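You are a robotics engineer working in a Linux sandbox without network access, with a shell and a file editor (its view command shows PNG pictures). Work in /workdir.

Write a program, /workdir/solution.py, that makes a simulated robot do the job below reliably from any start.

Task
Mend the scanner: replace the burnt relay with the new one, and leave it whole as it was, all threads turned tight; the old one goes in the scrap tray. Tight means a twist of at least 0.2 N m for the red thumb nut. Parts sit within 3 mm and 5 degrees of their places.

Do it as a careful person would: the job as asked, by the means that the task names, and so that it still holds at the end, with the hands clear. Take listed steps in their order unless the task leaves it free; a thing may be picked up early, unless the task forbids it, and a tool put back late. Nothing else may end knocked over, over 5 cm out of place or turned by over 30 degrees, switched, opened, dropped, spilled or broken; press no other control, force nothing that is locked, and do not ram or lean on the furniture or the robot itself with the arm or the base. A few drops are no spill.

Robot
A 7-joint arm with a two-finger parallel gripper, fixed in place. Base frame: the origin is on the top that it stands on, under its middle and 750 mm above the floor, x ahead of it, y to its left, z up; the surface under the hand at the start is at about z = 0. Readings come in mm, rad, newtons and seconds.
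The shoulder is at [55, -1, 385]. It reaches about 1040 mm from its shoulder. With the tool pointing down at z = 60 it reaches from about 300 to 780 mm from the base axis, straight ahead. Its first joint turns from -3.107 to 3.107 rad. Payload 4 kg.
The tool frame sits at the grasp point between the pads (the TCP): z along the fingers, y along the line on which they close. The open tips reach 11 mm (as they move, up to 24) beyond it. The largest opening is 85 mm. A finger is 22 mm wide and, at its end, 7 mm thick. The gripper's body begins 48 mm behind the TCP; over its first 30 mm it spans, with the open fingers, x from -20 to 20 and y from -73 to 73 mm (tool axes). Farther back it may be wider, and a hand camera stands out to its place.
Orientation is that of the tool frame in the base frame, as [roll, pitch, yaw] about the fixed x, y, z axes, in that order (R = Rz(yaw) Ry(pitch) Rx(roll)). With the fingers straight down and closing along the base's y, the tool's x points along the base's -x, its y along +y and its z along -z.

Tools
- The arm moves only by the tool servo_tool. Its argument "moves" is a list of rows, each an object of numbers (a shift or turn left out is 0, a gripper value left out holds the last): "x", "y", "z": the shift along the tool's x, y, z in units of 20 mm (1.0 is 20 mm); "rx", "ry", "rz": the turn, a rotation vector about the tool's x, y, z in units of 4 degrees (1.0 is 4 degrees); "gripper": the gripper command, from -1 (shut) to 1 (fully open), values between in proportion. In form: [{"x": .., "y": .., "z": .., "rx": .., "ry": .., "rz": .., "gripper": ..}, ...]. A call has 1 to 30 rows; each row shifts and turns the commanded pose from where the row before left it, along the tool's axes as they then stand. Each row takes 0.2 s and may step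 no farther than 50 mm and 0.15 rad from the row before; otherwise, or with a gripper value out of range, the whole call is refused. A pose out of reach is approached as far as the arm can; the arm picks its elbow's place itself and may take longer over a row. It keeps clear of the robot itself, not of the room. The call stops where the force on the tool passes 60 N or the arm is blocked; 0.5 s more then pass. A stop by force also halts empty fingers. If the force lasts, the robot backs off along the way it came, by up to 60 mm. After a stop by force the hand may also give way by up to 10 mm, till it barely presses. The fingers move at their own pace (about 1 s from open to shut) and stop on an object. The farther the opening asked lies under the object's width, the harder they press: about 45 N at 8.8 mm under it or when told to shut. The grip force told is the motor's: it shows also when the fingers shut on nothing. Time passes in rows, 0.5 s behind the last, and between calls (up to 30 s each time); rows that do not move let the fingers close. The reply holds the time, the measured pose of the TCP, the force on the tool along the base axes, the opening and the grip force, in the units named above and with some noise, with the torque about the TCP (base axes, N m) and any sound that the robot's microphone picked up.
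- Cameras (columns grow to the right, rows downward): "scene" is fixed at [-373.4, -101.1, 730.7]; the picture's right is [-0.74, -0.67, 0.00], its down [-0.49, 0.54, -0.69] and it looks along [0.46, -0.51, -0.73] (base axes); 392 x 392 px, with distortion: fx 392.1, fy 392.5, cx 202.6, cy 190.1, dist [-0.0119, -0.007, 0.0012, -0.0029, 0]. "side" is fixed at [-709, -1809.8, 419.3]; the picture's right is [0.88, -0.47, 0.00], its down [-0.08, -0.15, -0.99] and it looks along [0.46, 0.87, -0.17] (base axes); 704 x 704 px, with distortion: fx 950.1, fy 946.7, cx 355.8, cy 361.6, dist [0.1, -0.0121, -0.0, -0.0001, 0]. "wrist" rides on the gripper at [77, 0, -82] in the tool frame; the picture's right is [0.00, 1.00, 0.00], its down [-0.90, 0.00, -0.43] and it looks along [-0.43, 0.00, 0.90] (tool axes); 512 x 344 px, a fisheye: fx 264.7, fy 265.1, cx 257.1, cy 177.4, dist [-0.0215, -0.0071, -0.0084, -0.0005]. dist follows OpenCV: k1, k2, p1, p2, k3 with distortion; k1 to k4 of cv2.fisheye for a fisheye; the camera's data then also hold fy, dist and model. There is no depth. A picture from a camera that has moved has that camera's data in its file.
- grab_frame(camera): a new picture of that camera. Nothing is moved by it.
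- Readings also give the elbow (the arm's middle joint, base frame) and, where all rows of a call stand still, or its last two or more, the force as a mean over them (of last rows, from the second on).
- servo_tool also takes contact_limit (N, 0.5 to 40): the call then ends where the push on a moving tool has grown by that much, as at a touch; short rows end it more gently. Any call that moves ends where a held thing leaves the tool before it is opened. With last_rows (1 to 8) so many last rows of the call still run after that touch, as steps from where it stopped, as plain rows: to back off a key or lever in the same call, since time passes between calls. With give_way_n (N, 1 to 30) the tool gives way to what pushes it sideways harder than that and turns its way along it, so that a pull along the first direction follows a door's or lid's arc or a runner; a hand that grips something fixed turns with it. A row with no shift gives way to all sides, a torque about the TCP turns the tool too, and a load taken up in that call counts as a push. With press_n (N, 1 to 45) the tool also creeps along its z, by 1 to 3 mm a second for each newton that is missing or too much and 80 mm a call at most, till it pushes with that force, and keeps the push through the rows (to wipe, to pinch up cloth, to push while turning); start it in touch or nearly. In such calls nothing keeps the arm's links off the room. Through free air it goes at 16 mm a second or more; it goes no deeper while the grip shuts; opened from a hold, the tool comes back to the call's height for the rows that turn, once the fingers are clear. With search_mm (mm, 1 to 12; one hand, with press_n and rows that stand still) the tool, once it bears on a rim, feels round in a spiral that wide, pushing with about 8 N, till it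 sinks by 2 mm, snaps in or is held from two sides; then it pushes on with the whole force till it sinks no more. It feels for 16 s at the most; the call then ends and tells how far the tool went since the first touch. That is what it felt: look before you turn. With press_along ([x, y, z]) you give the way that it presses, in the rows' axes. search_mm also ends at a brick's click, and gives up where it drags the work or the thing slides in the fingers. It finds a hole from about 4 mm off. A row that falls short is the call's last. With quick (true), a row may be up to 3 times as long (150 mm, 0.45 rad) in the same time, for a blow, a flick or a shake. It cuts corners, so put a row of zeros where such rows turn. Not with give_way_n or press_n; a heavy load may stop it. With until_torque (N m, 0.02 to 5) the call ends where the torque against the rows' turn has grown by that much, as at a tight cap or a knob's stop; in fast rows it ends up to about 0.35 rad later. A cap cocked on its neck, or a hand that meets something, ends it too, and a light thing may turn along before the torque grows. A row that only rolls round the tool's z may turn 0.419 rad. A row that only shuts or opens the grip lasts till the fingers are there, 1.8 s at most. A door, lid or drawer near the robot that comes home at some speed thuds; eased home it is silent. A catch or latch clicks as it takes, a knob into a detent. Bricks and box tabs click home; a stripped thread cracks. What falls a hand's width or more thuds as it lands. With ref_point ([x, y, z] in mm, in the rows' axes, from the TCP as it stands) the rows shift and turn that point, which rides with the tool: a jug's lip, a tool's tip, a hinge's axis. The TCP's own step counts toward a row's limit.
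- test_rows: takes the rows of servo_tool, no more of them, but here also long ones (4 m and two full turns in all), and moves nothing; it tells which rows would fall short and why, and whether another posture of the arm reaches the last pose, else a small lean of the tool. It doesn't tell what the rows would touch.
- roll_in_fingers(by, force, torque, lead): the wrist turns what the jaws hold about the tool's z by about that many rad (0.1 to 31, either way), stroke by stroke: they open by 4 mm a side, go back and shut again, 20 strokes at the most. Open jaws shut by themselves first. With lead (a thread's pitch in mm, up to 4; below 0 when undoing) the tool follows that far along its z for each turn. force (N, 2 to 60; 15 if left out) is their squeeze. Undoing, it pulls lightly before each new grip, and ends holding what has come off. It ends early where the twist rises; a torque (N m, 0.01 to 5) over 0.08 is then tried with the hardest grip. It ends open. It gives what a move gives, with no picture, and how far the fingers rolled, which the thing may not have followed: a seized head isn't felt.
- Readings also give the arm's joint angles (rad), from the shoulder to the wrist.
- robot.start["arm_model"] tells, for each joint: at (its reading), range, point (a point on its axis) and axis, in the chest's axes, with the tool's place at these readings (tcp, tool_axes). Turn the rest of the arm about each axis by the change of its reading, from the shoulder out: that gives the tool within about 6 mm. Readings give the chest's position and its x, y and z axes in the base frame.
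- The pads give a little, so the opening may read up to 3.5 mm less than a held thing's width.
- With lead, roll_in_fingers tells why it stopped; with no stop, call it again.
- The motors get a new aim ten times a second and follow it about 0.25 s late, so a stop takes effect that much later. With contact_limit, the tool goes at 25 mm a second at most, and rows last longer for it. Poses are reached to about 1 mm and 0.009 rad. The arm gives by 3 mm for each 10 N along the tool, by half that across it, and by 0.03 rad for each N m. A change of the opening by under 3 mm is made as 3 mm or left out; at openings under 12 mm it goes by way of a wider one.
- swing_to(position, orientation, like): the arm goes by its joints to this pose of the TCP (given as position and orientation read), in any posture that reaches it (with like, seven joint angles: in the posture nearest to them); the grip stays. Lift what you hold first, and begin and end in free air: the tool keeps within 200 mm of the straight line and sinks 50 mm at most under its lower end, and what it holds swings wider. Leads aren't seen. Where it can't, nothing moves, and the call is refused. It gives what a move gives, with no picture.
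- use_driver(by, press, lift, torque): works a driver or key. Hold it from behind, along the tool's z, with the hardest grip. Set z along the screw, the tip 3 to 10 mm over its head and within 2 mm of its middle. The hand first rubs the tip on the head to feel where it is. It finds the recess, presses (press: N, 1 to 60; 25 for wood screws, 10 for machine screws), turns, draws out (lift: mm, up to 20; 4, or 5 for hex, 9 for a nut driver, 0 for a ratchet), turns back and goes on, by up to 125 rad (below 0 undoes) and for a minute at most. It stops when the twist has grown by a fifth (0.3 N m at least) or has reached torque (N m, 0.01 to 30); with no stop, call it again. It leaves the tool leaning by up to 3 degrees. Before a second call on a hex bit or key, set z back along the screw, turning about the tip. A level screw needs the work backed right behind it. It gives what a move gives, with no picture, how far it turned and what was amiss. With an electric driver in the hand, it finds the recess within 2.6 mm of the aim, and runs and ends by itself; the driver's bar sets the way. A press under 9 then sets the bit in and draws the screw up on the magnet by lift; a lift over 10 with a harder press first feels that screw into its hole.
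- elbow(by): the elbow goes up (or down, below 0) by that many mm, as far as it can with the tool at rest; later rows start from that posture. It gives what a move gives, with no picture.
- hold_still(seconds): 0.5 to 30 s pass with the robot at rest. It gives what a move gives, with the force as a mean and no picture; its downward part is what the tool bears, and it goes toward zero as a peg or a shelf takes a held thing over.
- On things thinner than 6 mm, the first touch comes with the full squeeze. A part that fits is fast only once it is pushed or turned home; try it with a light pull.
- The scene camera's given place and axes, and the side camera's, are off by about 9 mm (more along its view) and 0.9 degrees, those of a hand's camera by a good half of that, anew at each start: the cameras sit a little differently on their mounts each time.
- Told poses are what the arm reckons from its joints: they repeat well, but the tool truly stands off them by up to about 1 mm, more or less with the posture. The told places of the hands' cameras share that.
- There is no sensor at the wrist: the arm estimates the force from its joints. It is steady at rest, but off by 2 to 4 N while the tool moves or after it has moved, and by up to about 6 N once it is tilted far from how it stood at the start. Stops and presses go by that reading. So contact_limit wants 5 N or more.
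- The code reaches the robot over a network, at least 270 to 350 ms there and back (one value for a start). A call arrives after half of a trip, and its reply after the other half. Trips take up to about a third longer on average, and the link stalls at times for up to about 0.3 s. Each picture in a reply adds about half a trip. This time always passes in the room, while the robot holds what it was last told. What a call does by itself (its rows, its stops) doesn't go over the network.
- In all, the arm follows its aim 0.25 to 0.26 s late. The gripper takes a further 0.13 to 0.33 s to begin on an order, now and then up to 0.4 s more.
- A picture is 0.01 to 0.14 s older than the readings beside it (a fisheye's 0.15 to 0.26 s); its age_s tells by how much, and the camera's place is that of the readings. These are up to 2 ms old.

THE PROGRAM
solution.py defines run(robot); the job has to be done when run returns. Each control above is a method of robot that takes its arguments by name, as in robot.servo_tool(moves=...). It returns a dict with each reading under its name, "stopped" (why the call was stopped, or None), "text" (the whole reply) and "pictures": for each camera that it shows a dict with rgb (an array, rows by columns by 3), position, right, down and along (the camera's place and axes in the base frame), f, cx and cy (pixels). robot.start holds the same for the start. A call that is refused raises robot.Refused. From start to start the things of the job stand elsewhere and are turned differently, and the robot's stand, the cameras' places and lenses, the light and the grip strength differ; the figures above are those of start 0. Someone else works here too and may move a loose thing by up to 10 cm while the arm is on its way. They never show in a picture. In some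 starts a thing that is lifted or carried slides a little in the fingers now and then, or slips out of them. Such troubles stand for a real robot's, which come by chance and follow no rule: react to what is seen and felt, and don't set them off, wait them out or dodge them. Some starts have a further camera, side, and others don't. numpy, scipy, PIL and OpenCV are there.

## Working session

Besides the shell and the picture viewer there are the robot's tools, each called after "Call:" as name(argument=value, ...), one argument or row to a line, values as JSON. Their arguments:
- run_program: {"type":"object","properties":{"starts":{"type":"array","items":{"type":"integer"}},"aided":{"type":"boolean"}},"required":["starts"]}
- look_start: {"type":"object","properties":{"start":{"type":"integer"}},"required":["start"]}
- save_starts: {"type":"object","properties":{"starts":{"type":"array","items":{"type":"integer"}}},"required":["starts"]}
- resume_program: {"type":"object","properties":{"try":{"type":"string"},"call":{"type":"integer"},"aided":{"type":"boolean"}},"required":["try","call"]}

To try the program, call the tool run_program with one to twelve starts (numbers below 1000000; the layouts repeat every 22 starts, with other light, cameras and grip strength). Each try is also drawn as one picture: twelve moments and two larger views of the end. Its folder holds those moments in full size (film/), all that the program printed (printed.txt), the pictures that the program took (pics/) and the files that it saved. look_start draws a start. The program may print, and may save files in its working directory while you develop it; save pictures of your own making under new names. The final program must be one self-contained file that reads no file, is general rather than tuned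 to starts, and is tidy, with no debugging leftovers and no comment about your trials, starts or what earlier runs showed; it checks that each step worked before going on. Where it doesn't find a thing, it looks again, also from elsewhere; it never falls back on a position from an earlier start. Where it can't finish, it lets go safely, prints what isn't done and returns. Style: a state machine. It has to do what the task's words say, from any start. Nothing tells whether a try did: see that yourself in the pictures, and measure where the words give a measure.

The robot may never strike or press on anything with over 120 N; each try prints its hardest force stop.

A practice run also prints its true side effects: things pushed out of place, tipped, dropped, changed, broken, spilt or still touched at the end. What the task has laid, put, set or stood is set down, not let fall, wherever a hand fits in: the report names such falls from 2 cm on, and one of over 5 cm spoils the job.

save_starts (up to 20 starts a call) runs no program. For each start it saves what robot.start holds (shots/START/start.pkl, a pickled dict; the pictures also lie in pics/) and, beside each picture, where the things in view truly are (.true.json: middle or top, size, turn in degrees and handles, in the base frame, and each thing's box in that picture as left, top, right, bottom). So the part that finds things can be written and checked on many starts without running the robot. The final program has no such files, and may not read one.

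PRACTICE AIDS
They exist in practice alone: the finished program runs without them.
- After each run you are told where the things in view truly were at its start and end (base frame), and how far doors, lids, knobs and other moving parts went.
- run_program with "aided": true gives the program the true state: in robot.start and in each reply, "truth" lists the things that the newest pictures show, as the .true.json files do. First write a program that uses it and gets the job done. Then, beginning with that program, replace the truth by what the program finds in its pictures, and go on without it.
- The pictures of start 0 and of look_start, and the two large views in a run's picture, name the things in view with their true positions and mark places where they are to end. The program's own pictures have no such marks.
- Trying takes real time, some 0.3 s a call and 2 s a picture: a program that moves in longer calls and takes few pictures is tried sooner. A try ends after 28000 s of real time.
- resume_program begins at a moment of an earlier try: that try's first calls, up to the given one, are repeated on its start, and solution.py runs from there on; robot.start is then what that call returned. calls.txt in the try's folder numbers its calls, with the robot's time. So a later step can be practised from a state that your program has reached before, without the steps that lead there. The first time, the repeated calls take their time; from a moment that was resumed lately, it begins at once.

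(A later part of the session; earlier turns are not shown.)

```bash
cd /workdir; cat src/60_arm.py src/70_plan.py
```

```text
# ---------------------------------------------------------------- moving

SHOULDER = ARM_AXIS + 385 * UP
UPPER_ARM, FOREARM, WRIST = 421.0, 314.0, 310.0
NEAREST_WRIST = 243.0
TWIST_LIMIT = 160.0
SLACK = 14.0    # how much wider than a part the fingers open for it


class Trouble(Exception):
    """A step did not work."""


def polar(tool):
    """A tool pose as azimuth, radius, height, the wrist's twist, and its swing about x and y."""
    axis = np.cross(-UP, tool[:3, 2])
    size = np.linalg.norm(axis)
    swing = axis / max(size, 1e-9) * np.arctan2(size, -tool[2, 2])
    around, heading = azimuth(tool[:3, 3]), bearing(turn(-swing) @ tool[:3, 0])
    return np.array([around, radius(tool[:3, 3]), tool[2, 3], wrap(heading - around), swing[0], swing[1]])


def from_polar(around, out, height, twisted, swing_x=0.0, swing_y=0.0):
    return pose(ARM_AXIS + unit(around) * out + UP * height, turn([swing_x, swing_y, 0]) @ down(around + twisted))


def twist(tool):
    return polar(tool)[3]


def lean(tool):
    return angle_between(tool[:3, 2], -UP)


def in_reach(tool):
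    wrist = apply(tool, -UP * WRIST) - SHOULDER
    span = np.linalg.norm(wrist)
    if not 244 < span < 716:
        return False
    pitch = np.arcsin(wrist[2] / span) - np.arccos((FOREARM ** 2 + span ** 2 - UPPER_ARM ** 2) / (2 * FOREARM * span))
    return angle_between(unit(bearing(wrist)) * np.cos(pitch) + UP * np.sin(pitch), tool[:3, 2]) < 112


def off_the_base(tool, pivot):
    """The pose, leant about a point so far beyond the TCP if the elbow could not bend that close in."""
    short = max(0.0, NEAREST_WRIST - radius(tool[:3, 3]))
    point = pose(apply(tool, UP * pivot))
    return point @ pose(axes=turn(unit(azimuth(tool[:3, 3]) + 90) * short / WRIST)) @ inverse(point) @ tool


def difference(start, end):
    """The shift and the turn vector from one pose to another, in the axes of the first."""
    step = inverse(start) @ end
    return step[:3, 3], turn_vector(step[:3, :3])


def rows_along(path):
    steps = (difference(start, end) for start, end in zip(path, path[1:]))
    return [dict(zip(('x', 'y', 'z', 'rx', 'ry', 'rz'), map(float, [*shift / 20, *np.degrees(vector) / 4])))
            for shift, vector in steps]


def grip_row(opening):
    return {'gripper': float(np.clip(opening / 42.5 - 1, -1, 1))}


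def line(start, end, step):
    shift, vector = difference(start, end)
    count = int(max(np.linalg.norm(shift) / step, np.linalg.norm(vector) / 0.1)) + 1
    return [start @ pose(shift * share, turn(vector * share)) for share in np.linspace(0, 1, count + 1)]


def sweep(corners):
    """Poses through corners given in polar terms, slowing down at each."""
    path = [from_polar(*corners[0])]
    for start, end in zip(corners, corners[1:]):
        change = np.abs(end - start)
        length = np.linalg.norm([np.radians(change[0]) * max(start[1], end[1]), change[1], change[2]])
        angle = np.radians(abs(end[0] + end[3] - start[0] - start[3])) + np.linalg.norm(change[4:])
        strides = max(length / 42, angle / 0.14)
        if strides > 0.01:
            count = int(strides + 2.3)
            paces = np.minimum(np.minimum(np.arange(count), np.arange(count)[::-1]) * 0.35 + 0.35, 1)
            path += [from_polar(*(start + (end - start) * share)) for share in np.cumsum(paces) / paces.sum()]
    return path


def hand_balls(opening):
    """Balls (x, y, z, radius) that fill the hand, in the tool frame."""
    half, tip = opening / 2, finger_reach(opening)
    balls = [(0, 0, -72, 24), (0, 0, -105, 42), (0, 0, -145, 42), (0, 0, -190, 46), (0, 0, -245, 48),
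             (0, 0, -WRIST, 60), (85, 0, -103, 22), (60, 0, -120, 20), (-40, 0, -112, 25)]
    for side in (-1, 1):
        balls += [(x, side * (half + 3.5), tip - back, 3.5) for x in (-8, 0, 8) for back in (3, 13, 23, 33)]
        balls += [(0, side * (43 + half / 4), z, 20) for z in (-68, -90)]
        balls += [(0, side * (half + 15), tip - 49, 15), (68, side * 25, -160, 25)]
    return np.array(balls, float)


class Room:
    """What the hand has to keep clear of."""

    def __init__(self, things):
        solids = solids_of(things).solids
        self.normals = np.vstack([normals for normals, _ in solids])
        self.offsets = np.concatenate([offsets for _, offsets in solids])
        self.firsts = np.cumsum([0] + [len(offsets) for _, offsets in solids[:-1]])

    def gaps(self, tool, balls):
        """Each ball's distance to the nearest thing, and to the bench."""
        points = apply(tool, balls[:, :3])
        distances = np.maximum.reduceat(points @ self.normals.T - self.offsets, self.firsts, axis=1).min(1)
        return distances - balls[:, 3], points[:, 2] - balls[:, 3]

    def clearance(self, path, balls):
        return min(np.min(self.gaps(tool, balls)) for tool in path)

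    def admits(self, tool, opening, margin=8.0):
        """Whether the hand can come down to a pose; the fingers may pass closer than the rest."""
        if abs(twist(tool)) > TWIST_LIMIT or not (in_reach(tool) and in_reach(shifted(tool, 70 * UP))):
            return False
        balls = hand_balls(opening)
        finger = balls[:, 3] < 5
        for rise in (0, 15, 30, 60, 100, 160):
            to_things, to_bench = self.gaps(shifted(tool, rise * UP), balls)
            if (to_things < np.where(finger, margin / 4, margin)).any() or (to_bench[~finger] < margin).any():
                return False
        return True


class Arm:
    """The robot's controls; every move is reckoned from the measured pose."""

    def __init__(self, robot):
        self.robot = robot
        self.mount = np.zeros(6)
        self.load, self.pinch = None, 0.0
        self._note(robot.start)

    def _note(self, reply):
        self.reply, self.opening = reply, reply['opening']
        self.tool = pose(reply['position'], Rotation.from_euler('xyz', reply['orientation']).as_matrix())
        if self.load:
            self.load.place = self.tool @ self.load.in_hand
            if self.opening < self.pinch - 5:
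                part, self.load = self.load, None
                part.where = LOST
                raise Trouble(f'the {part.name} slipped out of the fingers')

    @property
    def height(self):
        return self.tool[2, 3]

    def view(self, picture):
        return View(picture, self.tool, self.opening, self.mount)

    def look(self):
        return self.view(self.robot.grab_frame(camera='wrist')['pictures']['wrist'])

    def run(self, rows, **options):
        """Run rows; tells whether something stopped them."""
        for first in range(0, len(rows), 30):
            self._note(self.robot.servo_tool(moves=rows[first:first + 30], **options))
            if self.reply['stopped']:
                return True
        return False

    def follow(self, path):
        if self.run(rows_along(path)):
            raise Trouble(f"the arm was stopped: {self.reply['stopped']}")

    def can_follow(self, path):
        path = path[:-1:len(path) // 29 + 1] + path[-1:]
        try:
            return 'fall short' not in self.robot.test_rows(moves=rows_along(path))['text']
        except self.robot.Refused:
            return False

    def balls(self):
        balls = hand_balls(self.opening)
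        if self.load:
            points = np.vstack([self.load.shape.corners, self.load.shape.edges[::3, 0]])
            balls = np.vstack([balls, np.column_stack([apply(self.load.in_hand, points), np.zeros(len(points))])])
        return balls

    def route(self, start, end, room, balls):
        """The lowest clear way up, round and down to a pose, or None."""
        first, last = polar(start), polar(end)
        if start is self.tool and abs(first[3]) > 150:
            first[3] -= 360 * round((first[3] - np.degrees(self.reply['joint angles'][6])) / 360)
        if apart(start, end) < 6 and np.linalg.norm(difference(start, end)[1]) < 0.06:
            return sweep([first, last])
        needed = min(12.0, room.clearance([shifted(end, UP * 60)], balls) - 1)
        for height in max(first[2], last[2]) + np.array([0, 15, 30, 50, 75, 100, 130, 170, 220, 280]):
            over = [np.array([*corner[:2], height, *corner[3:]]) for corner in (first, last)]
            midway = (over[0] + over[1]) / 2 * [1, 0, 1, 0, 0, 0] + [0, 450, 0, 0, 0, 0]
            for corners in (over, [over[0], midway, over[1]]):
                across = sweep(corners)
                if all(map(in_reach, across)) and room.clearance(across, balls) >= needed:
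                    return sweep([first, *corners, last])
        return None

    def travel(self, target, room):
        path = self.route(self.tool, target, room, self.balls())
        if path is None:
            raise Trouble('no clear way')
        if len(path) > 1:
            self.follow(path)
        if np.linalg.norm(difference(self.tool, target)[0]) > 12:
            raise Trouble('the arm fell short of its aim')

    def steer(self, target, within=0.35):
        """Close the last gap to a pose in free air."""
        for _ in range(4):
            shift, vector = difference(self.tool, target)
            if np.linalg.norm(shift[:2]) < within and abs(shift[2]) < 1 and np.linalg.norm(vector) < within / 70:
                break
            self.follow(line(self.tool, target, 10))

    def feel(self, target, limit=6.0, step=5.0):
        """Go straight to a pose until something is touched; tells whether it was."""
        return self.run(rows_along(line(self.tool, target, step)), contact_limit=limit)

    def lower(self, target, limit=6.0, beyond=0.0, step=5.0):
        """Go down to a pose, or a little beyond to find what bears there; gives the height left over."""
        for _ in range(4):
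            before = self.height
            touched = self.feel(shifted(target, -UP * beyond), limit, step)
            if not touched or self.height < target[2, 3] + 1.5 or self.height > before - 1.5:
                break
        return self.height - target[2, 3]

    def draw_up(self, height, limit, step=5.0):
        """Lift straight to a height unless something holds back; tells whether it got there."""
        for _ in range(4):
            before = self.height
            if not self.feel(at_height(self.tool, height), limit, step):
                return True
            if self.height < before + 1.5:
                break
        return False

    def wiggle_in(self, force, reach):
        self.run([{}] * 3, press_n=force, search_mm=reach)

    def open(self, opening):
        self.load = None
        if abs(self.opening - opening) > 3:
            self.run([grip_row(opening)])

    def take(self, part, width):
        """Shut the fingers on a part and make sure that they hold something of its width."""
        self.run([grip_row(0)])
        if not -4.5 < self.opening - width < 3:
            found = self.opening
            self.open(width + SLACK)
            raise Trouble(f'the fingers shut to {found:.0f} mm on the {part.name}')
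        part.where, part.in_hand = HELD, inverse(self.tool) @ part.place
        self.load, self.pinch = part, self.opening

    def roll(self, degrees, rise=0.0):
        """Rows that turn the tool about its axis, anticlockwise from above, while it rises."""
        count = int(abs(degrees) / 23.9) + 1
        return [{'rz': float(-degrees / count / 4), 'z': float(-rise / count / 20)}] * count

    def twist_tight(self, torque):
        """Turn what is between the fingers clockwise; tells whether its twist rose to the torque."""
        self._note(self.robot.roll_in_fingers(by=2.0, force=20, torque=torque, lead=1.0))
        return 'rose to the torque' in self.reply['text']


# ---------------------------------------------------------------- grasps and spots

def finger_tips(opening):
    corners = rectangle(22, opening + 14)
    return np.column_stack([corners, np.full(4, finger_reach(opening))])


def upright_grasps(part):
    """Tool poses, in the part's own frame, with the fingers straight down."""
    return [pose(UP * part.height, down(heading)) for heading in range(0, 360, 30 if part.shape is NUT else 180)]


def relay_grasps(place):
    """Tool poses, with their widths, that pinch a relay however it rests."""
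    low, high = GOOD_RELAY.corners.min(0), GOOD_RELAY.corners.max(0)
    vertical = np.abs(place[2, :3]).argmax()
    inward = -np.sign(place[2, vertical]) * place[:3, vertical]
    for closing in (axis for axis in (1, 0, 2) if axis != vertical):
        width, middle = (high - low)[closing], RELAY_MIDDLE.copy()
        middle[closing] = (high + low)[closing] / 2
        for across, degrees in itertools.product((place[:3, closing], -place[:3, closing]), range(-60, 61, 15)):
            axes = np.column_stack([np.cross(across, inward), across, inward]) @ turn([0, np.radians(degrees), 0])
            tool = pose(apply(place, middle) - 13 * axes[:, 2], axes)
            tips = min(apply(tool, finger_tips(opening))[:, 2].min() for opening in (width, width + SLACK))
            for floor in (2, 5, 8.5) if abs(degrees) <= 30 else (2,):
                if floor == 2 or tips < floor:
                    yield shifted(tool, UP * max(0, floor - tips)), width


def lean_when_upright(tool, relay):
    """How far the tool leans once it has stood the relay up; a pinch from end to end never can."""
    if abs(tool[:3, 1] @ relay[:3, 2]) > 0.5:
        return 180.0
    return angle_between(tool[:3, 2], -relay[:3, 2])


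def lay_out(bench, parts, things, near, margin):
    """Spots on the bench for all these parts and the hand that sets them down, or None."""
    if not parts:
        return []
    part, room, tried = parts[0], Room(things), np.zeros((0, 3))
    grasp = inverse(part.in_hand) if part.where == HELD else upright_grasps(part)[0]
    outline = np.vstack([part.shape.corners, apply(grasp, finger_tips(part.width + SLACK))])
    spots = bench.spots(outline, things, margin)
    twists = wrap(spots[:, 2] + bearing(grasp[:, 0]) - bearing((spots - ARM_AXIS).T))
    costs = np.linalg.norm(spots[:, :2] - near[:2], axis=1) + 0.5 * np.abs(radius(spots) - 450) + 0.5 * np.abs(twists)
    dead_ends = 0
    for spot in spots[np.argsort(costs)]:
        if ((np.linalg.norm(tried[:, :2] - spot[:2], axis=1) < 30) & (np.abs(wrap(tried[:, 2] - spot[2])) < 20)).any():
            continue
        tried = np.vstack([tried, spot])
        if room.admits(flat(*spot) @ grasp, part.width + SLACK, 12):
            laid = Thing(part.name, part.shape, flat(*spot))
            others = lay_out(bench, parts[1:], things + [laid], near, margin)
            if others is not None:
                return [laid] + others
            dead_ends += 1
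            if dead_ends > 3 * len(parts):
                break
    return None


def relay_moves(bench, relay, things, reserved):
    """Ways to get a relay on its plug, the best first: grasp, width, and the relay's next pose.

    Where no grasp stands it up at once, it is first laid where one does.
    """
    room, crowded = Room(things), Room(things + reserved)
    grasps = [(tool, width) for tool, width in relay_grasps(relay.place) if room.admits(tool, width + SLACK)]

    def goals(tool, width, rest, useful, others):
        grasp = inverse(relay.place) @ tool
        spots = bench.spots(apply(rest, GOOD_RELAY.corners) * [1, 1, 0], others, 14, stride=6)
        twists = wrap(spots[:, 2] + bearing(rest @ grasp[:, 1]) + 90 - bearing((spots - ARM_AXIS).T))
        costs = (np.abs(radius(spots) - 500) + 0.3 * np.linalg.norm(spots[:, :2] - relay.middle[:2], axis=1)
                 + np.abs(twists - twist(tool) / 2))
        places = (flat(*spot) @ rest for spot in spots[np.argsort(costs)][:2500])
        good = (place for place in places if room.admits(place @ grasp, width + SLACK, 12) and useful(place))
        return ((tool, width, place) for place in itertools.islice(good, 0, 20, 5))

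    def can_be_taken(place):
        return any(crowded.admits(place @ grasp, relay.width + SLACK, 12) for grasp in upright_grasps(relay))

    def can_be_stood(place):
        tools = (place @ inverse(RELAY_RESTS[1]) @ tool for tool in standing_grasps)
        return any(abs(twist(tool)) < 100 and room.admits(tool, relay.width + SLACK, 16) for tool in tools)

    standing_grasps = [tool for tool, _ in relay_grasps(RELAY_RESTS[1]) if lean_when_upright(tool, RELAY_RESTS[1]) < 35]
    for tool, width in sorted(grasps, key=lambda grasp: lean_when_upright(grasp[0], relay.place) + grasp[0][2, 3]):
        if lean_when_upright(tool, relay.place) < 62:
            yield from goals(tool, width, RELAY_RESTS[0], can_be_taken, things + reserved)
    for tool, width in sorted(grasps, key=lambda grasp: lean(grasp[0]) + 3 * grasp[0][2, 3] + 3 * grasp[1]):
        for flip in (np.eye(4), flat(0, 0, 180)):
            put = RELAY_RESTS[1] @ flip @ inverse(relay.place) @ tool
            if lean(put) < 62 and abs(put[2, 1]) < 0.1:
                yield from goals(tool, width, RELAY_RESTS[1] @ flip, lambda place: can_be_stood(place @ flip), things)
```

```bash
cd /workdir; sed -n 1,310p src/80_job.py
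```

```text
# ---------------------------------------------------------------- the job

SURE = 0.55         # share of a shape's borders that a picture has to confirm
THREAD = 6.0        # turns, and mm, from the start of a post's thread to the nut's seat
TIGHT = 0.4         # N m


class Job:
    """A state machine: each state is a method that does one step, checks it and returns the next."""

    def __init__(self, robot):
        self.robot, self.arm = robot, Arm(robot)
        self.stand, self.wall = Thing('stand', STAND, np.eye(4)), Thing('wall', WALL)
        self.scanner, self.leaflet = Thing('scanner', CHASSIS), Thing('leaflet', LEAFLET)
        self.tray, self.holder = Thing('scrap tray', TRAY), Thing('relay holder', HOLDER)
        self.nuts = [Part(f'{name} thumb nut', NUT, flat(x, 0, 0, NUT_SEAT), 26.0, 25.6)
                     for name, x in zip(('first', 'second'), POSTS)]
        self.plates = [Part('shield plate', SHIELD, flat(0, 0, 0, 91), 29.5, 11.5),
                       Part('driver board', DRIVER, flat(0, 0, 0, 71), 28.0, 21.6),
                       Part('hold-down bar', BAR, flat(0, 0, 0, 55), 25.7, 22.0)]
        self.relays = [Part('relay', BURNT_RELAY, flat(x, 0, 0, SOCKET_FLOOR), 36.0, 27.7, RELAY_RESTS)
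                       for x in SOCKETS]
        self.new = Part('new relay', GOOD_RELAY, None, 36.0, 27.7, RELAY_RESTS, LOOSE)
        self.parts = self.plates + self.nuts + self.relays + [self.new]
        self.burnt = self.bench = self.part = None
        self.high_views, self.low_views, self.regrip = [], [], False
        self.tight = set(self.nuts)
        self.troubles = collections.Counter()

    def run(self):
        state = self.find_scanner
        while state:
            try:
                state = state()
            except (Trouble, self.robot.Refused) as trouble:
                state = self.after_trouble(state, trouble)

    # What is known

    def things(self, *without):
        things = [self.stand, self.wall, self.scanner, self.leaflet, self.tray, self.holder]
        things += [part for part in self.parts if part.where != LOST]
        return [thing for thing in things if thing.place is not None and thing not in without]

    def room(self, *without):
        return Room(self.things(self.arm.load, *without))

    def fitted(self):
        return [part for part in self.parts if part.where == FITTED]

    def opening_up(self):
        return self.burnt is None or self.burnt.where == FITTED

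    def to_come_off(self):
        return [part for part in self.plates + self.nuts if part.where == FITTED and self.opening_up()]

    def put_scanner(self, place):
        self.scanner.place = place
        for part in self.fitted():
            part.place = place @ part.seat

    def scanner_shape(self, whole):
        """The scanner as it now is; unless whole, only the edges that have no play count."""
        shape = Shape().add(CHASSIS)
        for part in self.fitted():
            is_relay = part.rests is RELAY_RESTS
            shape.add(part.shape, part.seat, part.shape is GOOD_RELAY or (whole and not is_relay))
        return shape

    def spots_for(self, parts, *without):
        for margin in (16, 9, 4):
            laid = lay_out(self.bench, parts, self.things(self.arm.load, *without), self.scanner.middle, margin)
            if laid is not None:
                return laid
        raise Trouble('no room on the bench')

    # Looking

    def travel(self, tool, *without):
        self.arm.travel(tool, self.room(*without))

    def look_from(self, point, height, twisted, degrees=0.0):
        """A view from over a point, or from the nearest pose that is clear."""
        room, around = self.room(), azimuth(point)
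        for rise, share, out in itertools.product((0, 30, 60, 100, 150), (1, 0.5), (670, 620)):
            spot = ARM_AXIS + unit(around) * np.clip(radius(point), 290, out) + UP * (height + rise)
            tool = pose(spot, down(around + twisted * share, degrees))
            if in_reach(tool) and room.clearance([tool], self.arm.balls()) > 15:
                self.arm.travel(tool, room)
                return self.arm.look()
        raise Trouble('no clear place to look from')

    def overview(self, around, attempt):
        """Two views from high up that take in the bench; each attempt is from somewhere else."""
        aside = (0, 1, -1)[attempt % 3]
        return [self.look_from(ARM_AXIS + unit(around + 9 * aside) * out, 335, 30 * aside, 15) for out in (560, 330)]

    def spot(self, thing, views, centre, span, tilt=0.0):
        """Look for a thing on the bench in some views; tells whether it was found."""
        def allowed(place):
            if thing is self.leaflet:
                return apply(inverse(place), self.scanner.middle)[1] < -50
            return -450 < apply(inverse(self.leaflet.place), apply(place, thing.shape.middle))[1] < 0

        views = [view.behind(self.things(thing)) for view in views]
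        place, quality = locate(views, thing.shape, thing.rests, centre, span, allowed, tilt)
        if quality > SURE - 0.1:
            thing.place = place
        return quality > SURE - 0.1

    def look_closely(self, thing):
        """Measure a thing near its known place from two sides; tells whether it is there."""
        first = np.copysign(50, twist(self.arm.tool))
        views = [self.look_from(thing.middle, thing.top + 90, twisted) for twisted in (first, -first)]
        seen = [view.behind(self.things(thing)) for view in views]
        tilt = 8.0 if thing.rests is RELAY_RESTS else 0.0
        place, quality = fit(seen, thing.shape, thing.place, [5, 5, tilt / 2, tilt, tilt, 5])
        if quality < SURE + 0.15:
            other, better = locate(seen, thing.shape, thing.rests, thing.middle, 120, tilt=tilt)
            place, quality = max((place, quality), (other, better), key=lambda found: found[1])
        if quality > SURE:
            thing.place = place
        return quality > SURE

    def find(self, thing):
        """Bring a loose thing's place up to date, looking ever more widely."""
        if thing.place is not None and self.look_closely(thing):
            return
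        around = azimuth(self.scanner.middle)
        for attempt in range(3):
            if self.spot(thing, self.overview(around, attempt), ARM_AXIS + unit(around) * 500, 400):
                if self.look_closely(thing):
                    return
        raise Trouble(f'the {thing.name} is nowhere to be seen')

    def scanner_views(self):
        """Views of the scanner from above or, with a plate in the way, from beside it."""
        place, middle = self.scanner.place, self.scanner.middle
        along = wrap(bearing(place[:, 0]) - azimuth(middle), 180)
        if self.arm.load in self.plates:
            side = np.sign(apply(inverse(place), self.arm.tool[:3, 3])[1]) * 130 * place[:3, 1]
            points = [middle + side, middle - side]
            stations = [(point, wrap(bearing(place[:, 0]) - azimuth(point), 180)) for point in points]
        else:
            stations = [(middle, along), (middle, along - np.copysign(90, along))]
        for point, twisted in stations:
            yield self.look_from(point, 170, twisted)

    def measure_scanner(self, count=1):
        """Make sure where the scanner stands, from at least so many views; gives the views."""
        views, before = [], self.scanner.place
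        for view in self.scanner_views():
            views.append(view.behind(self.things(self.scanner, *self.fitted())))
            place, quality = fit(views, self.scanner_shape(False), before, [3, 3, 0, 0, 0, 2])
            moved = np.linalg.norm(apply(place, CHASSIS.corners) - apply(before, CHASSIS.corners), axis=1).max()
            if len(views) >= count and quality > SURE and moved < 1.5:
                if not self.arm.load:
                    self.put_scanner(place)
                return views
        if quality < SURE:
            place, quality = locate(views, self.scanner_shape(True), UPRIGHT, before[:3, 3], 160)
            if quality < SURE - 0.1:
                raise Trouble('the scanner is not where it was')
            if place[:3, 0] @ before[:3, 0] < 0:
                place = place @ flat(0, 0, 180)
        self.put_scanner(place)
        return views

    def height_over_seat(self, part, views):
        """How far a part stands over its seat, by the pictures; None if they don't show it there."""
        views = [view.behind([other for other in self.fitted() if other is not part]) for view in views]
        slack = 0.0 if part in self.nuts else 0.5
        fits = [fit(views, part.shape, shifted(self.scanner.place @ part.seat, UP * rise), [slack, slack, 3, 0, 0, slack])
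                for rise in (0, 3, 6)]
        place, quality = max(fits, key=lambda found: found[1])
        return place[2, 3] - part.seat[2, 3] if quality > SURE - 0.1 else None

    def measure_in_hand(self):
        """See how the held part sits in the fingers now."""
        arm, part = self.arm, self.arm.load
        view, tool = arm.look(), arm.tool
        play = [4, 0.5, 3, 0.5, 5, 0 if part in self.nuts else 0.5]
        for slides, sinks, tips in (((0, -4, 4, -8, 8), (0, 4), (0,)),
                                    (range(-16, 17, 4), (-4, 0, 4, 8), (-16, -8, 0, 8, 16))):
            starts = (tool @ pose((slide, 0, sink), turn([0, np.radians(tip), 0])) @ part.in_hand
                      for slide, sink, tip in itertools.product(slides, sinks, tips))
            place, quality = max((fit([view], part.shape, start, play, tool[:3, :3]) for start in starts),
                                 key=lambda found: found[1])
            if quality > SURE + 0.1:
                break
        if quality > SURE - 0.15:
            part.in_hand, part.place = inverse(tool) @ place, place
        return quality > SURE - 0.15

    # Handling

    def tool_for(self, place):
        return off_the_base(place @ inverse(self.arm.load.in_hand), self.arm.load.height)

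    def reach_for(self, tool, width, *without):
        """Bring the open fingers down round something, feeling the way."""
        arm = self.arm
        self.travel(shifted(tool, UP * 55))
        arm.open(width + SLACK)
        arm.steer(shifted(tool, UP * 45), 1.0)
        if arm.lower(shifted(tool, UP * 4)) > 3:
            raise Trouble('the fingers met something on their way down')
        arm.steer(tool, 0.5)

    def set_down(self, place):
        """Carry the held part to a pose and lower it until it is borne there."""
        arm = self.arm
        self.travel(shifted(self.tool_for(place), UP * 45))
        self.measure_in_hand()
        return -6.5 < arm.lower(self.tool_for(place), 5, beyond=8) < 3.5

    def let_go(self, where):
        part = self.arm.load
        self.arm.open(self.arm.pinch + SLACK + 1)
        part.where = where

    def leave_on_bench(self, place):
        part = self.arm.load
        if not self.set_down(place):
            self.bench.rule_out(Thing(part.name, part.shape, place))
            raise Trouble(f'the {part.name} is not borne at the height of the bench')
        self.let_go(LOOSE)
        part.place = at_height(part.place, place[2, 3])
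        part.place[:3, :3] = place[:3, :3]
        self.arm.follow(line(self.arm.tool, shifted(self.arm.tool, UP * 45), 20))

    def stroke_range(self, nut):
        """The widest range of the wrist's twist in which the hand over a nut is clear."""
        room = self.room(self.scanner, *self.fitted())
        runs = itertools.groupby(range(-154, 155, 11),
                                 lambda twisted: room.admits(self.over_nut(nut, twisted, 0), nut.width + SLACK, 10))
        widest = max((list(run) for clear, run in runs if clear), key=len, default=[])
        if len(widest) < 4:
            raise Trouble(f'no room to turn the {nut.name}')
        return widest[0], widest[-1]

    def over_nut(self, nut, twisted, rise):
        seat = (self.scanner.place @ nut.seat)[:3, 3]
        return off_the_base(from_polar(azimuth(seat), radius(seat), seat[2] + nut.height + rise, twisted), 15)

    def stroke(self, nut, degrees, rise, **options):
        """Pinch a nut and turn it; tells whether the turn was stopped."""
        stopped = self.arm.run([grip_row(nut.width - 10)] + self.arm.roll(degrees, rise), **options)
        if abs(self.arm.opening - nut.width) > 4:
            raise Trouble(f'the fingers missed the {nut.name}')
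        return stopped

    def turn_back(self, nut, twisted, rise):
        arm = self.arm
        arm.run([grip_row(nut.width + SLACK)] + arm.roll(twisted - twist(arm.tool)))
        arm.steer(self.over_nut(nut, twisted, rise), 0.7)

    # States

    def find_scanner(self):
        """Find the scanner, first in the fixed cameras, and learn on it how the hand's camera sits."""
        arm, shape, attempt = self.arm, self.scanner_shape(True), self.troubles['find_scanner', None]
        cameras = sorted(self.robot.start['pictures'], key=lambda camera: camera != 'scene')
        camera = cameras[attempt % len(cameras)]
        picture = self.robot.grab_frame(camera=camera)['pictures'][camera]
        hint, quality = locate([arm.view(picture) if camera == 'wrist' else View(picture)], shape, UPRIGHT,
                               ARM_AXIS, 600, lambda place: 200 < radius(place[:3, 3]) < 750)
        if quality < 0.3:
            raise Trouble(f'the {camera} camera does not show the scanner')
        self.high_views = self.overview(azimuth(hint[:3, 3]), attempt)
        place, quality = locate(self.high_views[1:], shape, UPRIGHT, hint[:3, 3], 150)
        if quality < 0.35:
            raise Trouble('the hand camera does not show the scanner')
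        self.put_scanner(place)
        self.low_views = [self.look_from(place[:3, 3], 180, twisted) for twisted in (-135, -45, 45, 135)]
        for views in (self.low_views, self.low_views + self.high_views):
            for view in views:
                view.mount = arm.mount
            arm.mount, place, quality = fit_mount(views, shape, place)
        if quality < SURE:
            arm.mount = np.zeros(6)
            raise Trouble('the views of the scanner disagree')
        for view in views:
            view.mount = arm.mount
        self.put_scanner(place)
        return self.survey

    def survey(self):
        """Find the other things and map the free bench."""
        around, attempt = azimuth(self.scanner.middle), self.troubles['survey', None]
        views = self.overview(around, attempt) if attempt else self.high_views
        middle = ARM_AXIS + unit(around) * 500
        if not self.spot(self.leaflet, views, self.scanner.middle, 450):
            raise Trouble('the leaflet is not to be seen')
        self.wall.place = self.leaflet.place
        for thing in (self.tray, self.holder, self.new):
            self.spot(thing, views, middle, 400)
        edge = front_edge(views, self.leaflet.place, self.things(self.stand, self.wall))
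        self.bench = Bench(views + self.low_views, self.leaflet.place, edge, self.things())
        self.part = self.new
        return self.stand_relay

    def choose(self):
        """Pick the next step from where the parts are."""
        if self.bench is None:
            return self.find_scanner if self.scanner.place is None or not self.arm.mount.any() else self.survey
        if self.arm.load:
            self.part = self.arm.load
            if self.part is self.burnt:
                return self.scrap
```

```bash
cd /workdir; sed -n 310,600p src/80_job.py; cat dev/trace.py; cat dev/vis.py; cat build.sh
```

```text
                return self.scrap
            return self.park if self.opening_up() else self.mount
        for self.part in self.parts:
            if self.part.where == LOST:
                return self.search
        if self.opening_up():
            self.part = self.new
            if self.new.place is None or self.new.place[2, 2] < 0.95:
                return self.stand_relay
            for self.part in self.nuts + self.plates:
                if self.part.where == FITTED:
                    return self.unscrew if self.part in self.nuts else self.lift_off
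            self.part = self.burnt
            return self.lift_off if self.burnt else self.tell_burnt
        for self.part in [self.burnt, self.new] + self.plates[::-1] + self.nuts:
            if self.part.where == LOOSE:
                return self.fetch
            if self.part in self.nuts and self.part not in self.tight:
                return self.screw_down
        self.part = None
        return self.inspect

    def stand_relay(self):
        """Get the new relay on its plug, where the hand can take it from straight above."""
        arm, relay = self.arm, self.new
        self.find(relay)
        room = self.room(relay)
        if relay.place[2, 2] > 0.95 and any(room.admits(relay.place @ grasp, relay.width + SLACK)
                                            for grasp in upright_grasps(relay)):
            return self.choose
        reserved = self.spots_for(self.to_come_off(), relay)
        for tool, width, goal in itertools.islice(relay_moves(self.bench, relay, self.things(relay), reserved), 40):
            put, balls = goal @ inverse(relay.place) @ tool, hand_balls(width + SLACK)
            ways = [arm.route(arm.tool, shifted(tool, UP * 55), room, balls), [tool],
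                    arm.route(shifted(tool, UP * 45), shifted(put, UP * 45), room, balls), [put]]
            if None not in ways and arm.can_follow(sum(ways, [])):
                break
        else:
            raise Trouble('no way to stand the new relay up')
        self.reach_for(tool, width)
        arm.take(relay, width)
        arm.draw_up(arm.height + 20, 15)
        self.leave_on_bench(goal)
        return self.stand_relay

    def unscrew(self):
        """Turn a nut until a light pull lifts it off its post."""
        arm, nut = self.arm, self.part
        self.measure_scanner()
        low, high = self.stroke_range(nut)
        self.reach_for(self.over_nut(nut, low, 0), nut.width)
        self.tight.discard(nut)
        turns, step = 0.0, (high - low) / 360
        while turns < 2 * THREAD:
            if self.stroke(nut, high - low, min(step, max(THREAD - turns, 0))):
                raise Trouble(f'the {nut.name} will not turn')
            turns += step
            if turns > THREAD - 0.5 and arm.draw_up(NUT_SEAT + THREAD + nut.height + 5, 8, step=1.5):
                nut.place = arm.tool @ inverse(upright_grasps(nut)[0])
                arm.take(nut, nut.width)
                arm.draw_up(arm.height + 15, 10)
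                return self.choose
            self.turn_back(nut, low, min(turns, THREAD))
        raise Trouble(f'the {nut.name} does not come off')

    def lift_off(self):
        """Lift a plate off the posts, or the burnt relay out of its socket."""
        arm, part = self.arm, self.part
        self.measure_scanner()
        room = self.room(self.scanner, *self.fitted())
        tools = [part.place @ grasp for grasp in upright_grasps(part)]
        tool = min(tools, key=lambda tool: abs(twist(tool)) + 360 * (not room.admits(tool, part.width + SLACK)))
        self.reach_for(tool, part.width)
        arm.take(part, part.width)
        clear = part.height + 8 + (POST_TOP if part in self.plates else self.relays[0].seat[2, 3] + 31)
        if not arm.draw_up(clear, 15 if part in self.plates else 25):
            arm.lower(tool)
            self.let_go(FITTED)
            raise Trouble(f'the {part.name} is stuck')
        return self.choose

    def tell_burnt(self):
        """The burnt relay is the one that is not blue."""
        views = self.measure_scanner(2)
        rim = np.column_stack([rectangle(12.5, 22), np.full(4, 31)])
        blues = []
        for relay in self.relays:
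            points = apply(relay.place, rim)
            colours = [view.colours(view.project(points)[None])[0][view.shows(points)] for view in views]
            blues.append(np.median(np.vstack(colours) @ BLUE))
        if min(blues) > 0.4 * sorted(blues)[1]:
            raise Trouble('no relay looks burnt')
        self.burnt = self.relays[int(np.argmin(blues))]
        self.burnt.name, self.new.seat = 'burnt relay', self.burnt.seat
        for relay in self.relays:
            relay.shape = BURNT_RELAY if relay is self.burnt else GOOD_RELAY
        return self.choose

    def park(self):
        """Lay the held part on the bench, leaving room for the plates that are still to come off."""
        part = self.arm.load
        parts = [other for other in self.parts if other is part or other in self.to_come_off()]
        self.leave_on_bench(self.spots_for(parts)[parts.index(part)].place)
        return self.choose

    def scrap(self):
        """Set the burnt relay down in the scrap tray."""
        arm, relay, tray = self.arm, self.burnt, self.tray
        self.find(tray)
        around, out = azimuth(tray.middle), radius(tray.middle)
        for degrees, nearer in itertools.product((0, 15, 30), (0, 12, 24)):
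            place = pose(axes=down(around, degrees)) @ relay.in_hand
            place = shifted(place, ARM_AXIS + unit(around) * (out - nearer) - apply(place, relay.shape.middle))
            place = shifted(place, UP * (4 - apply(place, relay.shape.corners)[:, 2].min()))
            if self.room(tray).admits(self.tool_for(place), relay.width + SLACK):
                break
        else:
            raise Trouble('the scrap tray is out of reach')
        if not self.set_down(place):
            raise Trouble("the burnt relay is not borne at the height of the tray's floor")
        _, quality = fit([arm.look().behind([relay])], TRAY, tray.place, [2, 2, 0, 0, 0, 2])
        if quality < SURE - 0.2:
            raise Trouble('the scrap tray is no longer under the burnt relay')
        self.let_go(SCRAPPED)
        arm.follow(line(arm.tool, shifted(arm.tool, UP * 45), 20))
        return self.choose

    def fetch(self):
        """Pick a part up from the bench."""
        arm, part = self.arm, self.part
        self.find(part)
        room = self.room(part)
        if part.place[2, 2] > 0.95:
            grasps = [(part.place @ grasp, part.width) for grasp in upright_grasps(part)]
        else:
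            grasps = list(relay_grasps(part.place)) if part is self.burnt else []
        grasps = [(tool, width) for tool, width in grasps if room.admits(tool, width + SLACK)]
        if not grasps and part is self.new:
            return self.stand_relay
        if not grasps:
            raise Trouble(f'the hand cannot get at the {part.name}')

        def awkwardness(grasp):
            seated = self.scanner.place @ part.seat @ inverse(part.place) @ grasp[0]
            return 5 * lean(grasp[0]) + abs(twist(grasp[0])) + (2 * abs(twist(seated)) if part in self.plates else 0)

        tool, width = min(grasps, key=awkwardness)
        self.reach_for(tool, width)
        arm.take(part, width)
        arm.draw_up(arm.height + 10, 15)
        return self.choose

    def mount(self):
        """Put the held part over the posts, or into the socket, and lower it to its seat."""
        arm, part = self.arm, self.arm.load
        is_nut, is_relay = part in self.nuts, part is self.new
        self.measure_scanner()
        room = self.room(self.scanner, *self.fitted())

        def awkwardness(spin):
            tool = self.tool_for(self.scanner.place @ part.seat @ flat(0, 0, spin))
            kept = 0 if is_nut or is_relay or spin == 0 else 180
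            return abs(twist(tool)) + kept + 720 * (not room.admits(tool, part.width + SLACK))

        spin = min(range(0, 360, 30 if is_nut else 180), key=awkwardness)
        seat = self.scanner.place @ part.seat @ flat(0, 0, spin, THREAD if is_nut else 0)
        entry = SOCKET_RIM if is_relay else POST_TOP
        self.travel(self.tool_for(at_height(seat, entry + (35 if is_relay else 20))))
        if not self.measure_in_hand():
            raise Trouble(f'the {part.name} sits oddly in the fingers')
        if arm.lower(self.tool_for(at_height(seat, entry + 8))) > 3:
            raise Trouble(f'the {part.name} met something on its way down')
        arm.steer(self.tool_for(at_height(seat, entry + 5)), 0.6)
        arm.steer(self.tool_for(at_height(seat, entry + 2.5)), 0.3)
        left = arm.lower(self.tool_for(at_height(seat, entry - 5)), step=2.5)
        if is_relay or left > 3:
            arm.wiggle_in(25 if is_relay else 7, 4 if is_relay else 3)
        if not is_relay:
            arm.lower(at_height(arm.tool, self.tool_for(seat)[2, 3]), beyond=4)
        self.measure_in_hand()
        if abs(part.place[2, 3] - seat[2, 3]) > 2.5 or apart(part.place, seat) > 2.5:
            raise Trouble(f'the {part.name} did not go down to its seat')
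        self.let_go(FITTED)
        self.put_scanner(self.scanner.place)
        return self.screw_down if is_nut else self.check_seat

    def check_seat(self):
        """See that the part just put in sits at its height."""
        part = self.part
        self.arm.follow(line(self.arm.tool, shifted(self.arm.tool, UP * 30), 15))
        over = self.height_over_seat(part, self.measure_scanner(2))
        if over is None or over > 2:
            part.where = LOST
            raise Trouble(f'the {part.name} is not seen on its seat')
        return self.choose

    def screw_down(self):
        """Run a nut down its thread and tighten it."""
        arm, nut = self.arm, self.part
        low, high = self.stroke_range(nut)
        if apart(arm.tool, nut.place) > 5 or arm.height > NUT_SEAT + THREAD + nut.height + 5:
            self.measure_scanner()
            self.reach_for(self.over_nut(nut, high, 2.5), nut.width)
        turns, step = 0.0, (high - low) / 360
        while turns < THREAD + 3:
            self.turn_back(nut, high, 2.5)
            turns += step
            if self.stroke(nut, low - high, -step - 0.5, until_torque=0.3):
                break
        self.turn_back(nut, (low + high) / 2, 1.5)
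        tight = arm.twist_tight(TIGHT)
        arm.open(nut.width + SLACK)
        arm.follow(line(arm.tool, shifted(arm.tool, UP * 30), 15))
        over = self.height_over_seat(nut, self.measure_scanner(2))
        if over is None:
            nut.where = LOST
            raise Trouble(f'the {nut.name} is not seen on its post')
        if tight and over > 1.5:
            return self.unscrew
        if not tight:
            raise Trouble(f'the {nut.name} is not tight yet')
        self.tight.add(nut)
        return self.choose

    def search(self):
        """Find a part that got away: it is on its seat or somewhere on the bench."""
        part = self.part
        if part.seat is not None and apart(part.place, self.scanner.place @ part.seat) < 15:
            over = self.height_over_seat(part, self.measure_scanner(2))
            if over is not None:
                part.where = FITTED
                self.put_scanner(self.scanner.place)
                return self.choose
        part.place = at_height(part.place, 0)
        self.find(part)
        part.where = LOOSE
        return self.choose

    def inspect(self):
        """Take a last look at the closed scanner and leave the hand clear above it."""
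        views = self.measure_scanner(2)
        for self.part in self.nuts:
            over = self.height_over_seat(self.part, views)
            if over is None or over > 1.5:
                self.tight.discard(self.part)
                raise Trouble(f'the {self.part.name} is not down on the shield plate')
        self.travel(at_height(self.arm.tool, 250))
        print('Done: the new relay is in, the scanner is closed and the burnt relay is in the scrap tray.')
        return None

    def after_trouble(self, state, trouble):
        print(f'{state.__name__}: {trouble}')
        if state == self.give_up:
            return self.report
        key = state.__name__, self.part
        self.troubles[key] += 1
        self.regrip = state == self.mount and self.troubles[key] % 2 == 0
        return self.give_up if self.troubles[key] > 5 or self.troubles.total() > 30 else self.back_off

    def back_off(self):
        """Get clear of whatever went wrong, then go on from what is known."""
        arm = self.arm
        if not arm.load and self.part and arm.opening < self.part.width + SLACK - 3:
            arm.open(self.part.width + SLACK)
        arm.draw_up(max(arm.height + 20, 150 if apart(arm.tool, self.scanner.place) < 110 else 0), 15)
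        return self.park if self.regrip and arm.load else self.choose

    def give_up(self):
        """Put down what is held and lift the hand clear."""
        arm = self.arm
        if arm.load:
            arm.draw_up(arm.height + 40, 15)
            self.park()
        arm.open(max(arm.opening, 45))
        arm.draw_up(max(arm.height, 200), 15)
        return self.report

    def report(self):
        undone = [f'the {part.name} is not in the scanner' for part in [self.new] + self.plates + self.nuts
                  if part.where != FITTED]
        undone += [f'the {nut.name} is not tight' for nut in self.nuts if nut.where == FITTED and nut not in self.tight]
        if self.burnt is None or self.burnt.where != SCRAPPED:
            undone.append('the burnt relay is not in the scrap tray')
        print('Not finished: ' + '; '.join(undone or ['the last check failed']) + '.')
        return None


def run(robot):
    Job(robot).run()


# ================= development trace (not part of the final program)
import time as _time, pickle as _pickle, sys as _sys
np.set_printoptions(precision=2, suppress=True, linewidth=200)
_LOG = open('log.txt', 'w', buffering=1); _J = {'pic': 0}
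_SKIP = ('time','position','orientation','wrist_force','torque','opening','grip_force','joint angles','elbow','chest','joints allow','mean force','stops so far')
def _vec(T): return None if T is None else np.array([*T[:3,3], *np.degrees(Rotation.from_matrix(T[:3,:3]).as_euler('xyz'))])
def _log(*a): print(*a, file=_LOG)
def _caller(n=2):
    f = _sys._getframe(n); names = []
    while f and len(names) < 4:
        if not f.f_code.co_name.startswith(('<', '_')) and f.f_code.co_name not in ('run', 'follow', 'wrapped'): names.append(f.f_code.co_name)
        f = f.f_back
    return '<'.join(names[:3])
_note0 = Arm._note
def _note(self, reply):
    T = pose(reply['position'], Rotation.from_euler('xyz', reply['orientation']).as_matrix()); p = polar(T)
    extra = ' | '.join(l[:110] for l in reply.get('text', '').split('\n') if l and not l.startswith(_SKIP))
    _log(f"  {reply['time']:.0f} {_caller()} {T[:3,3]} tw{p[3]:.0f} ln{lean(T):.1f} F{reply['wrist_force']} Tz{reply['torque'][2]} op{reply['opening']} g{reply['grip_force']} q3={reply['joint angles'][2]} {extra}")
    _note0(self, reply)
Arm._note = _note
_look0 = Arm.look
def _look(self):
    v = _look0(self); _J['pic'] += 1; v.number = _J['pic']
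    _log(f"    pic {_J['pic']} {_caller()} op{self.opening}")
    return v
Arm.look = _look
_fit0, _locate0, _fit_mount0 = fit, locate, fit_mount
def _name(shape): return next((k for k, v in globals().items() if v is shape and k.isupper()), 'shape')
def fit(views, shape, place, play, *a, **k):
    r = _fit0(views, shape, place, play, *a, **k)
    if _sys._getframe(1).f_code.co_name != '<genexpr>': _log(f"    fit {_name(shape)} {_caller()} q{r[1]:.2f} d{_vec(inverse(place) @ r[0])} at {_vec(r[0])}")
    return r
def locate(views, shape, *a, **k):
    r = _locate0(views, shape, *a, **k); _log(f"    locate {_name(shape)} {_caller()} q{r[1]:.2f} at {_vec(r[0])}"); return r
def fit_mount(*a):
    r = _fit_mount0(*a); _log(f"    mount {r[0]} q{r[2]:.2f} at {_vec(r[1])}"); return r
_mih0 = Job.measure_in_hand
def _mih(self):
    part = self.arm.load; before = part.in_hand; ok = _mih0(self)
    q = _fit0([_J['view']], part.shape, part.place, [0]*5+[1e-6])[1]
    _log(f"    in hand {part.name} ok={ok} q{q:.2f} d{(part.in_hand-before)[:3,3]} {np.degrees(turn_vector(part.in_hand[:3,:3]@before[:3,:3].T))} now {part.in_hand[:3,3]} at {_vec(part.place)}")
    return ok
Job.measure_in_hand = _mih
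_view0 = Arm.view
def _view(self, picture):
    _J['view'] = _view0(self, picture); return _J['view']
Arm.view = _view
_choose0 = Job.choose
def choose(self):
    s = _choose0(self); _log(f"== {s.__name__} {self.part and self.part.name}")
    _J.setdefault('states', []).append((_J['pic'], s.__name__, self.arm.mount, [(t.name, t.place, getattr(t, 'where', None)) for t in self.things()]))
    _pickle.dump(_J['states'], open('states.pkl', 'wb'))
    return s
Job.choose = choose
_after0 = Job.after_trouble
def _after(self, state, trouble):
    _log(f"!! {state.__name__}: {trouble}"); return _after0(self, state, trouble)
Job.after_trouble = _after
import sys,glob,json,os,pickle,re
sys.path.insert(0,'/workdir/dev')
from mont import mont
import cam
for f in sorted(glob.glob('/workdir/src/*.py')): exec(compile(open(f).read(),f,'exec'),globals())
np.set_printoptions(precision=2,suppress=True,linewidth=170)
_d=pickle.load(open('/workdir/shots/0/start.pkl','rb')); _p=_d['pictures']['wrist']
TOOL_IN_CAM=inverse(pose(_p['position'],np.array([_p[k] for k in ('right','down','along')]).T))@pose(_d['position'],Rotation.from_euler('xyz',_d['orientation']).as_matrix())
def lv(path,opening=85,mount=np.zeros(6)):
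    path=path[:-4] if path.endswith('.png') else path
    p=cam.load(path)
    if 'wrist' not in path: v=View(p)
    else: v=View(p,View(p).told@TOOL_IN_CAM,opening,np.array(mount,float))
    v.rgb=p['rgb']; v.path=path; return v
def draw(view,items,k=2,crop=True,reach=2,pad=12):
    im=cv2.resize((255*(view.rgb[:,:,::-1]/255.)**0.8).astype(np.uint8),None,fx=k,fy=k,interpolation=cv2.INTER_CUBIC); al=[]
    for shape,place in items:
        b=Borders(view,shape,place,reach); uv=view.project(apply(place,b.points)); al.append(uv)
        for u,s,o in zip(uv,b.strength,b.offsets):
            col=(0,255,255) if s>.3 and abs(o)<.6 else (255,0,255) if s>.3 else (0,0,255)
            cv2.circle(im,tuple(np.round(((u+.5)*k-.5)*16).astype(int)),16,col,-1,cv2.LINE_AA,4)
    al=np.vstack(al)
    if crop and len(al):
        lo=np.maximum(al.min(0)-pad,0).astype(int)*k; hi=(al.max(0)+pad).astype(int)*k; im=im[lo[1]:hi[1],lo[0]:hi[0]]
    return im
def wr(run): return sorted(glob.glob(f'/workdir/runs/{run}/pics/*wrist.png'))
def vec(T): return np.array([*T[:3,3],*np.degrees(Rotation.from_matrix(T[:3,:3]).as_euler('xyz'))])
#!/bin/sh
cd /workdir
if [ "$1" = final ]; then cat src/*.py > solution.py; else cat src/*.py dev/trace.py > solution.py; fi
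python -m py_compile solution.py && wc -l solution.py
```

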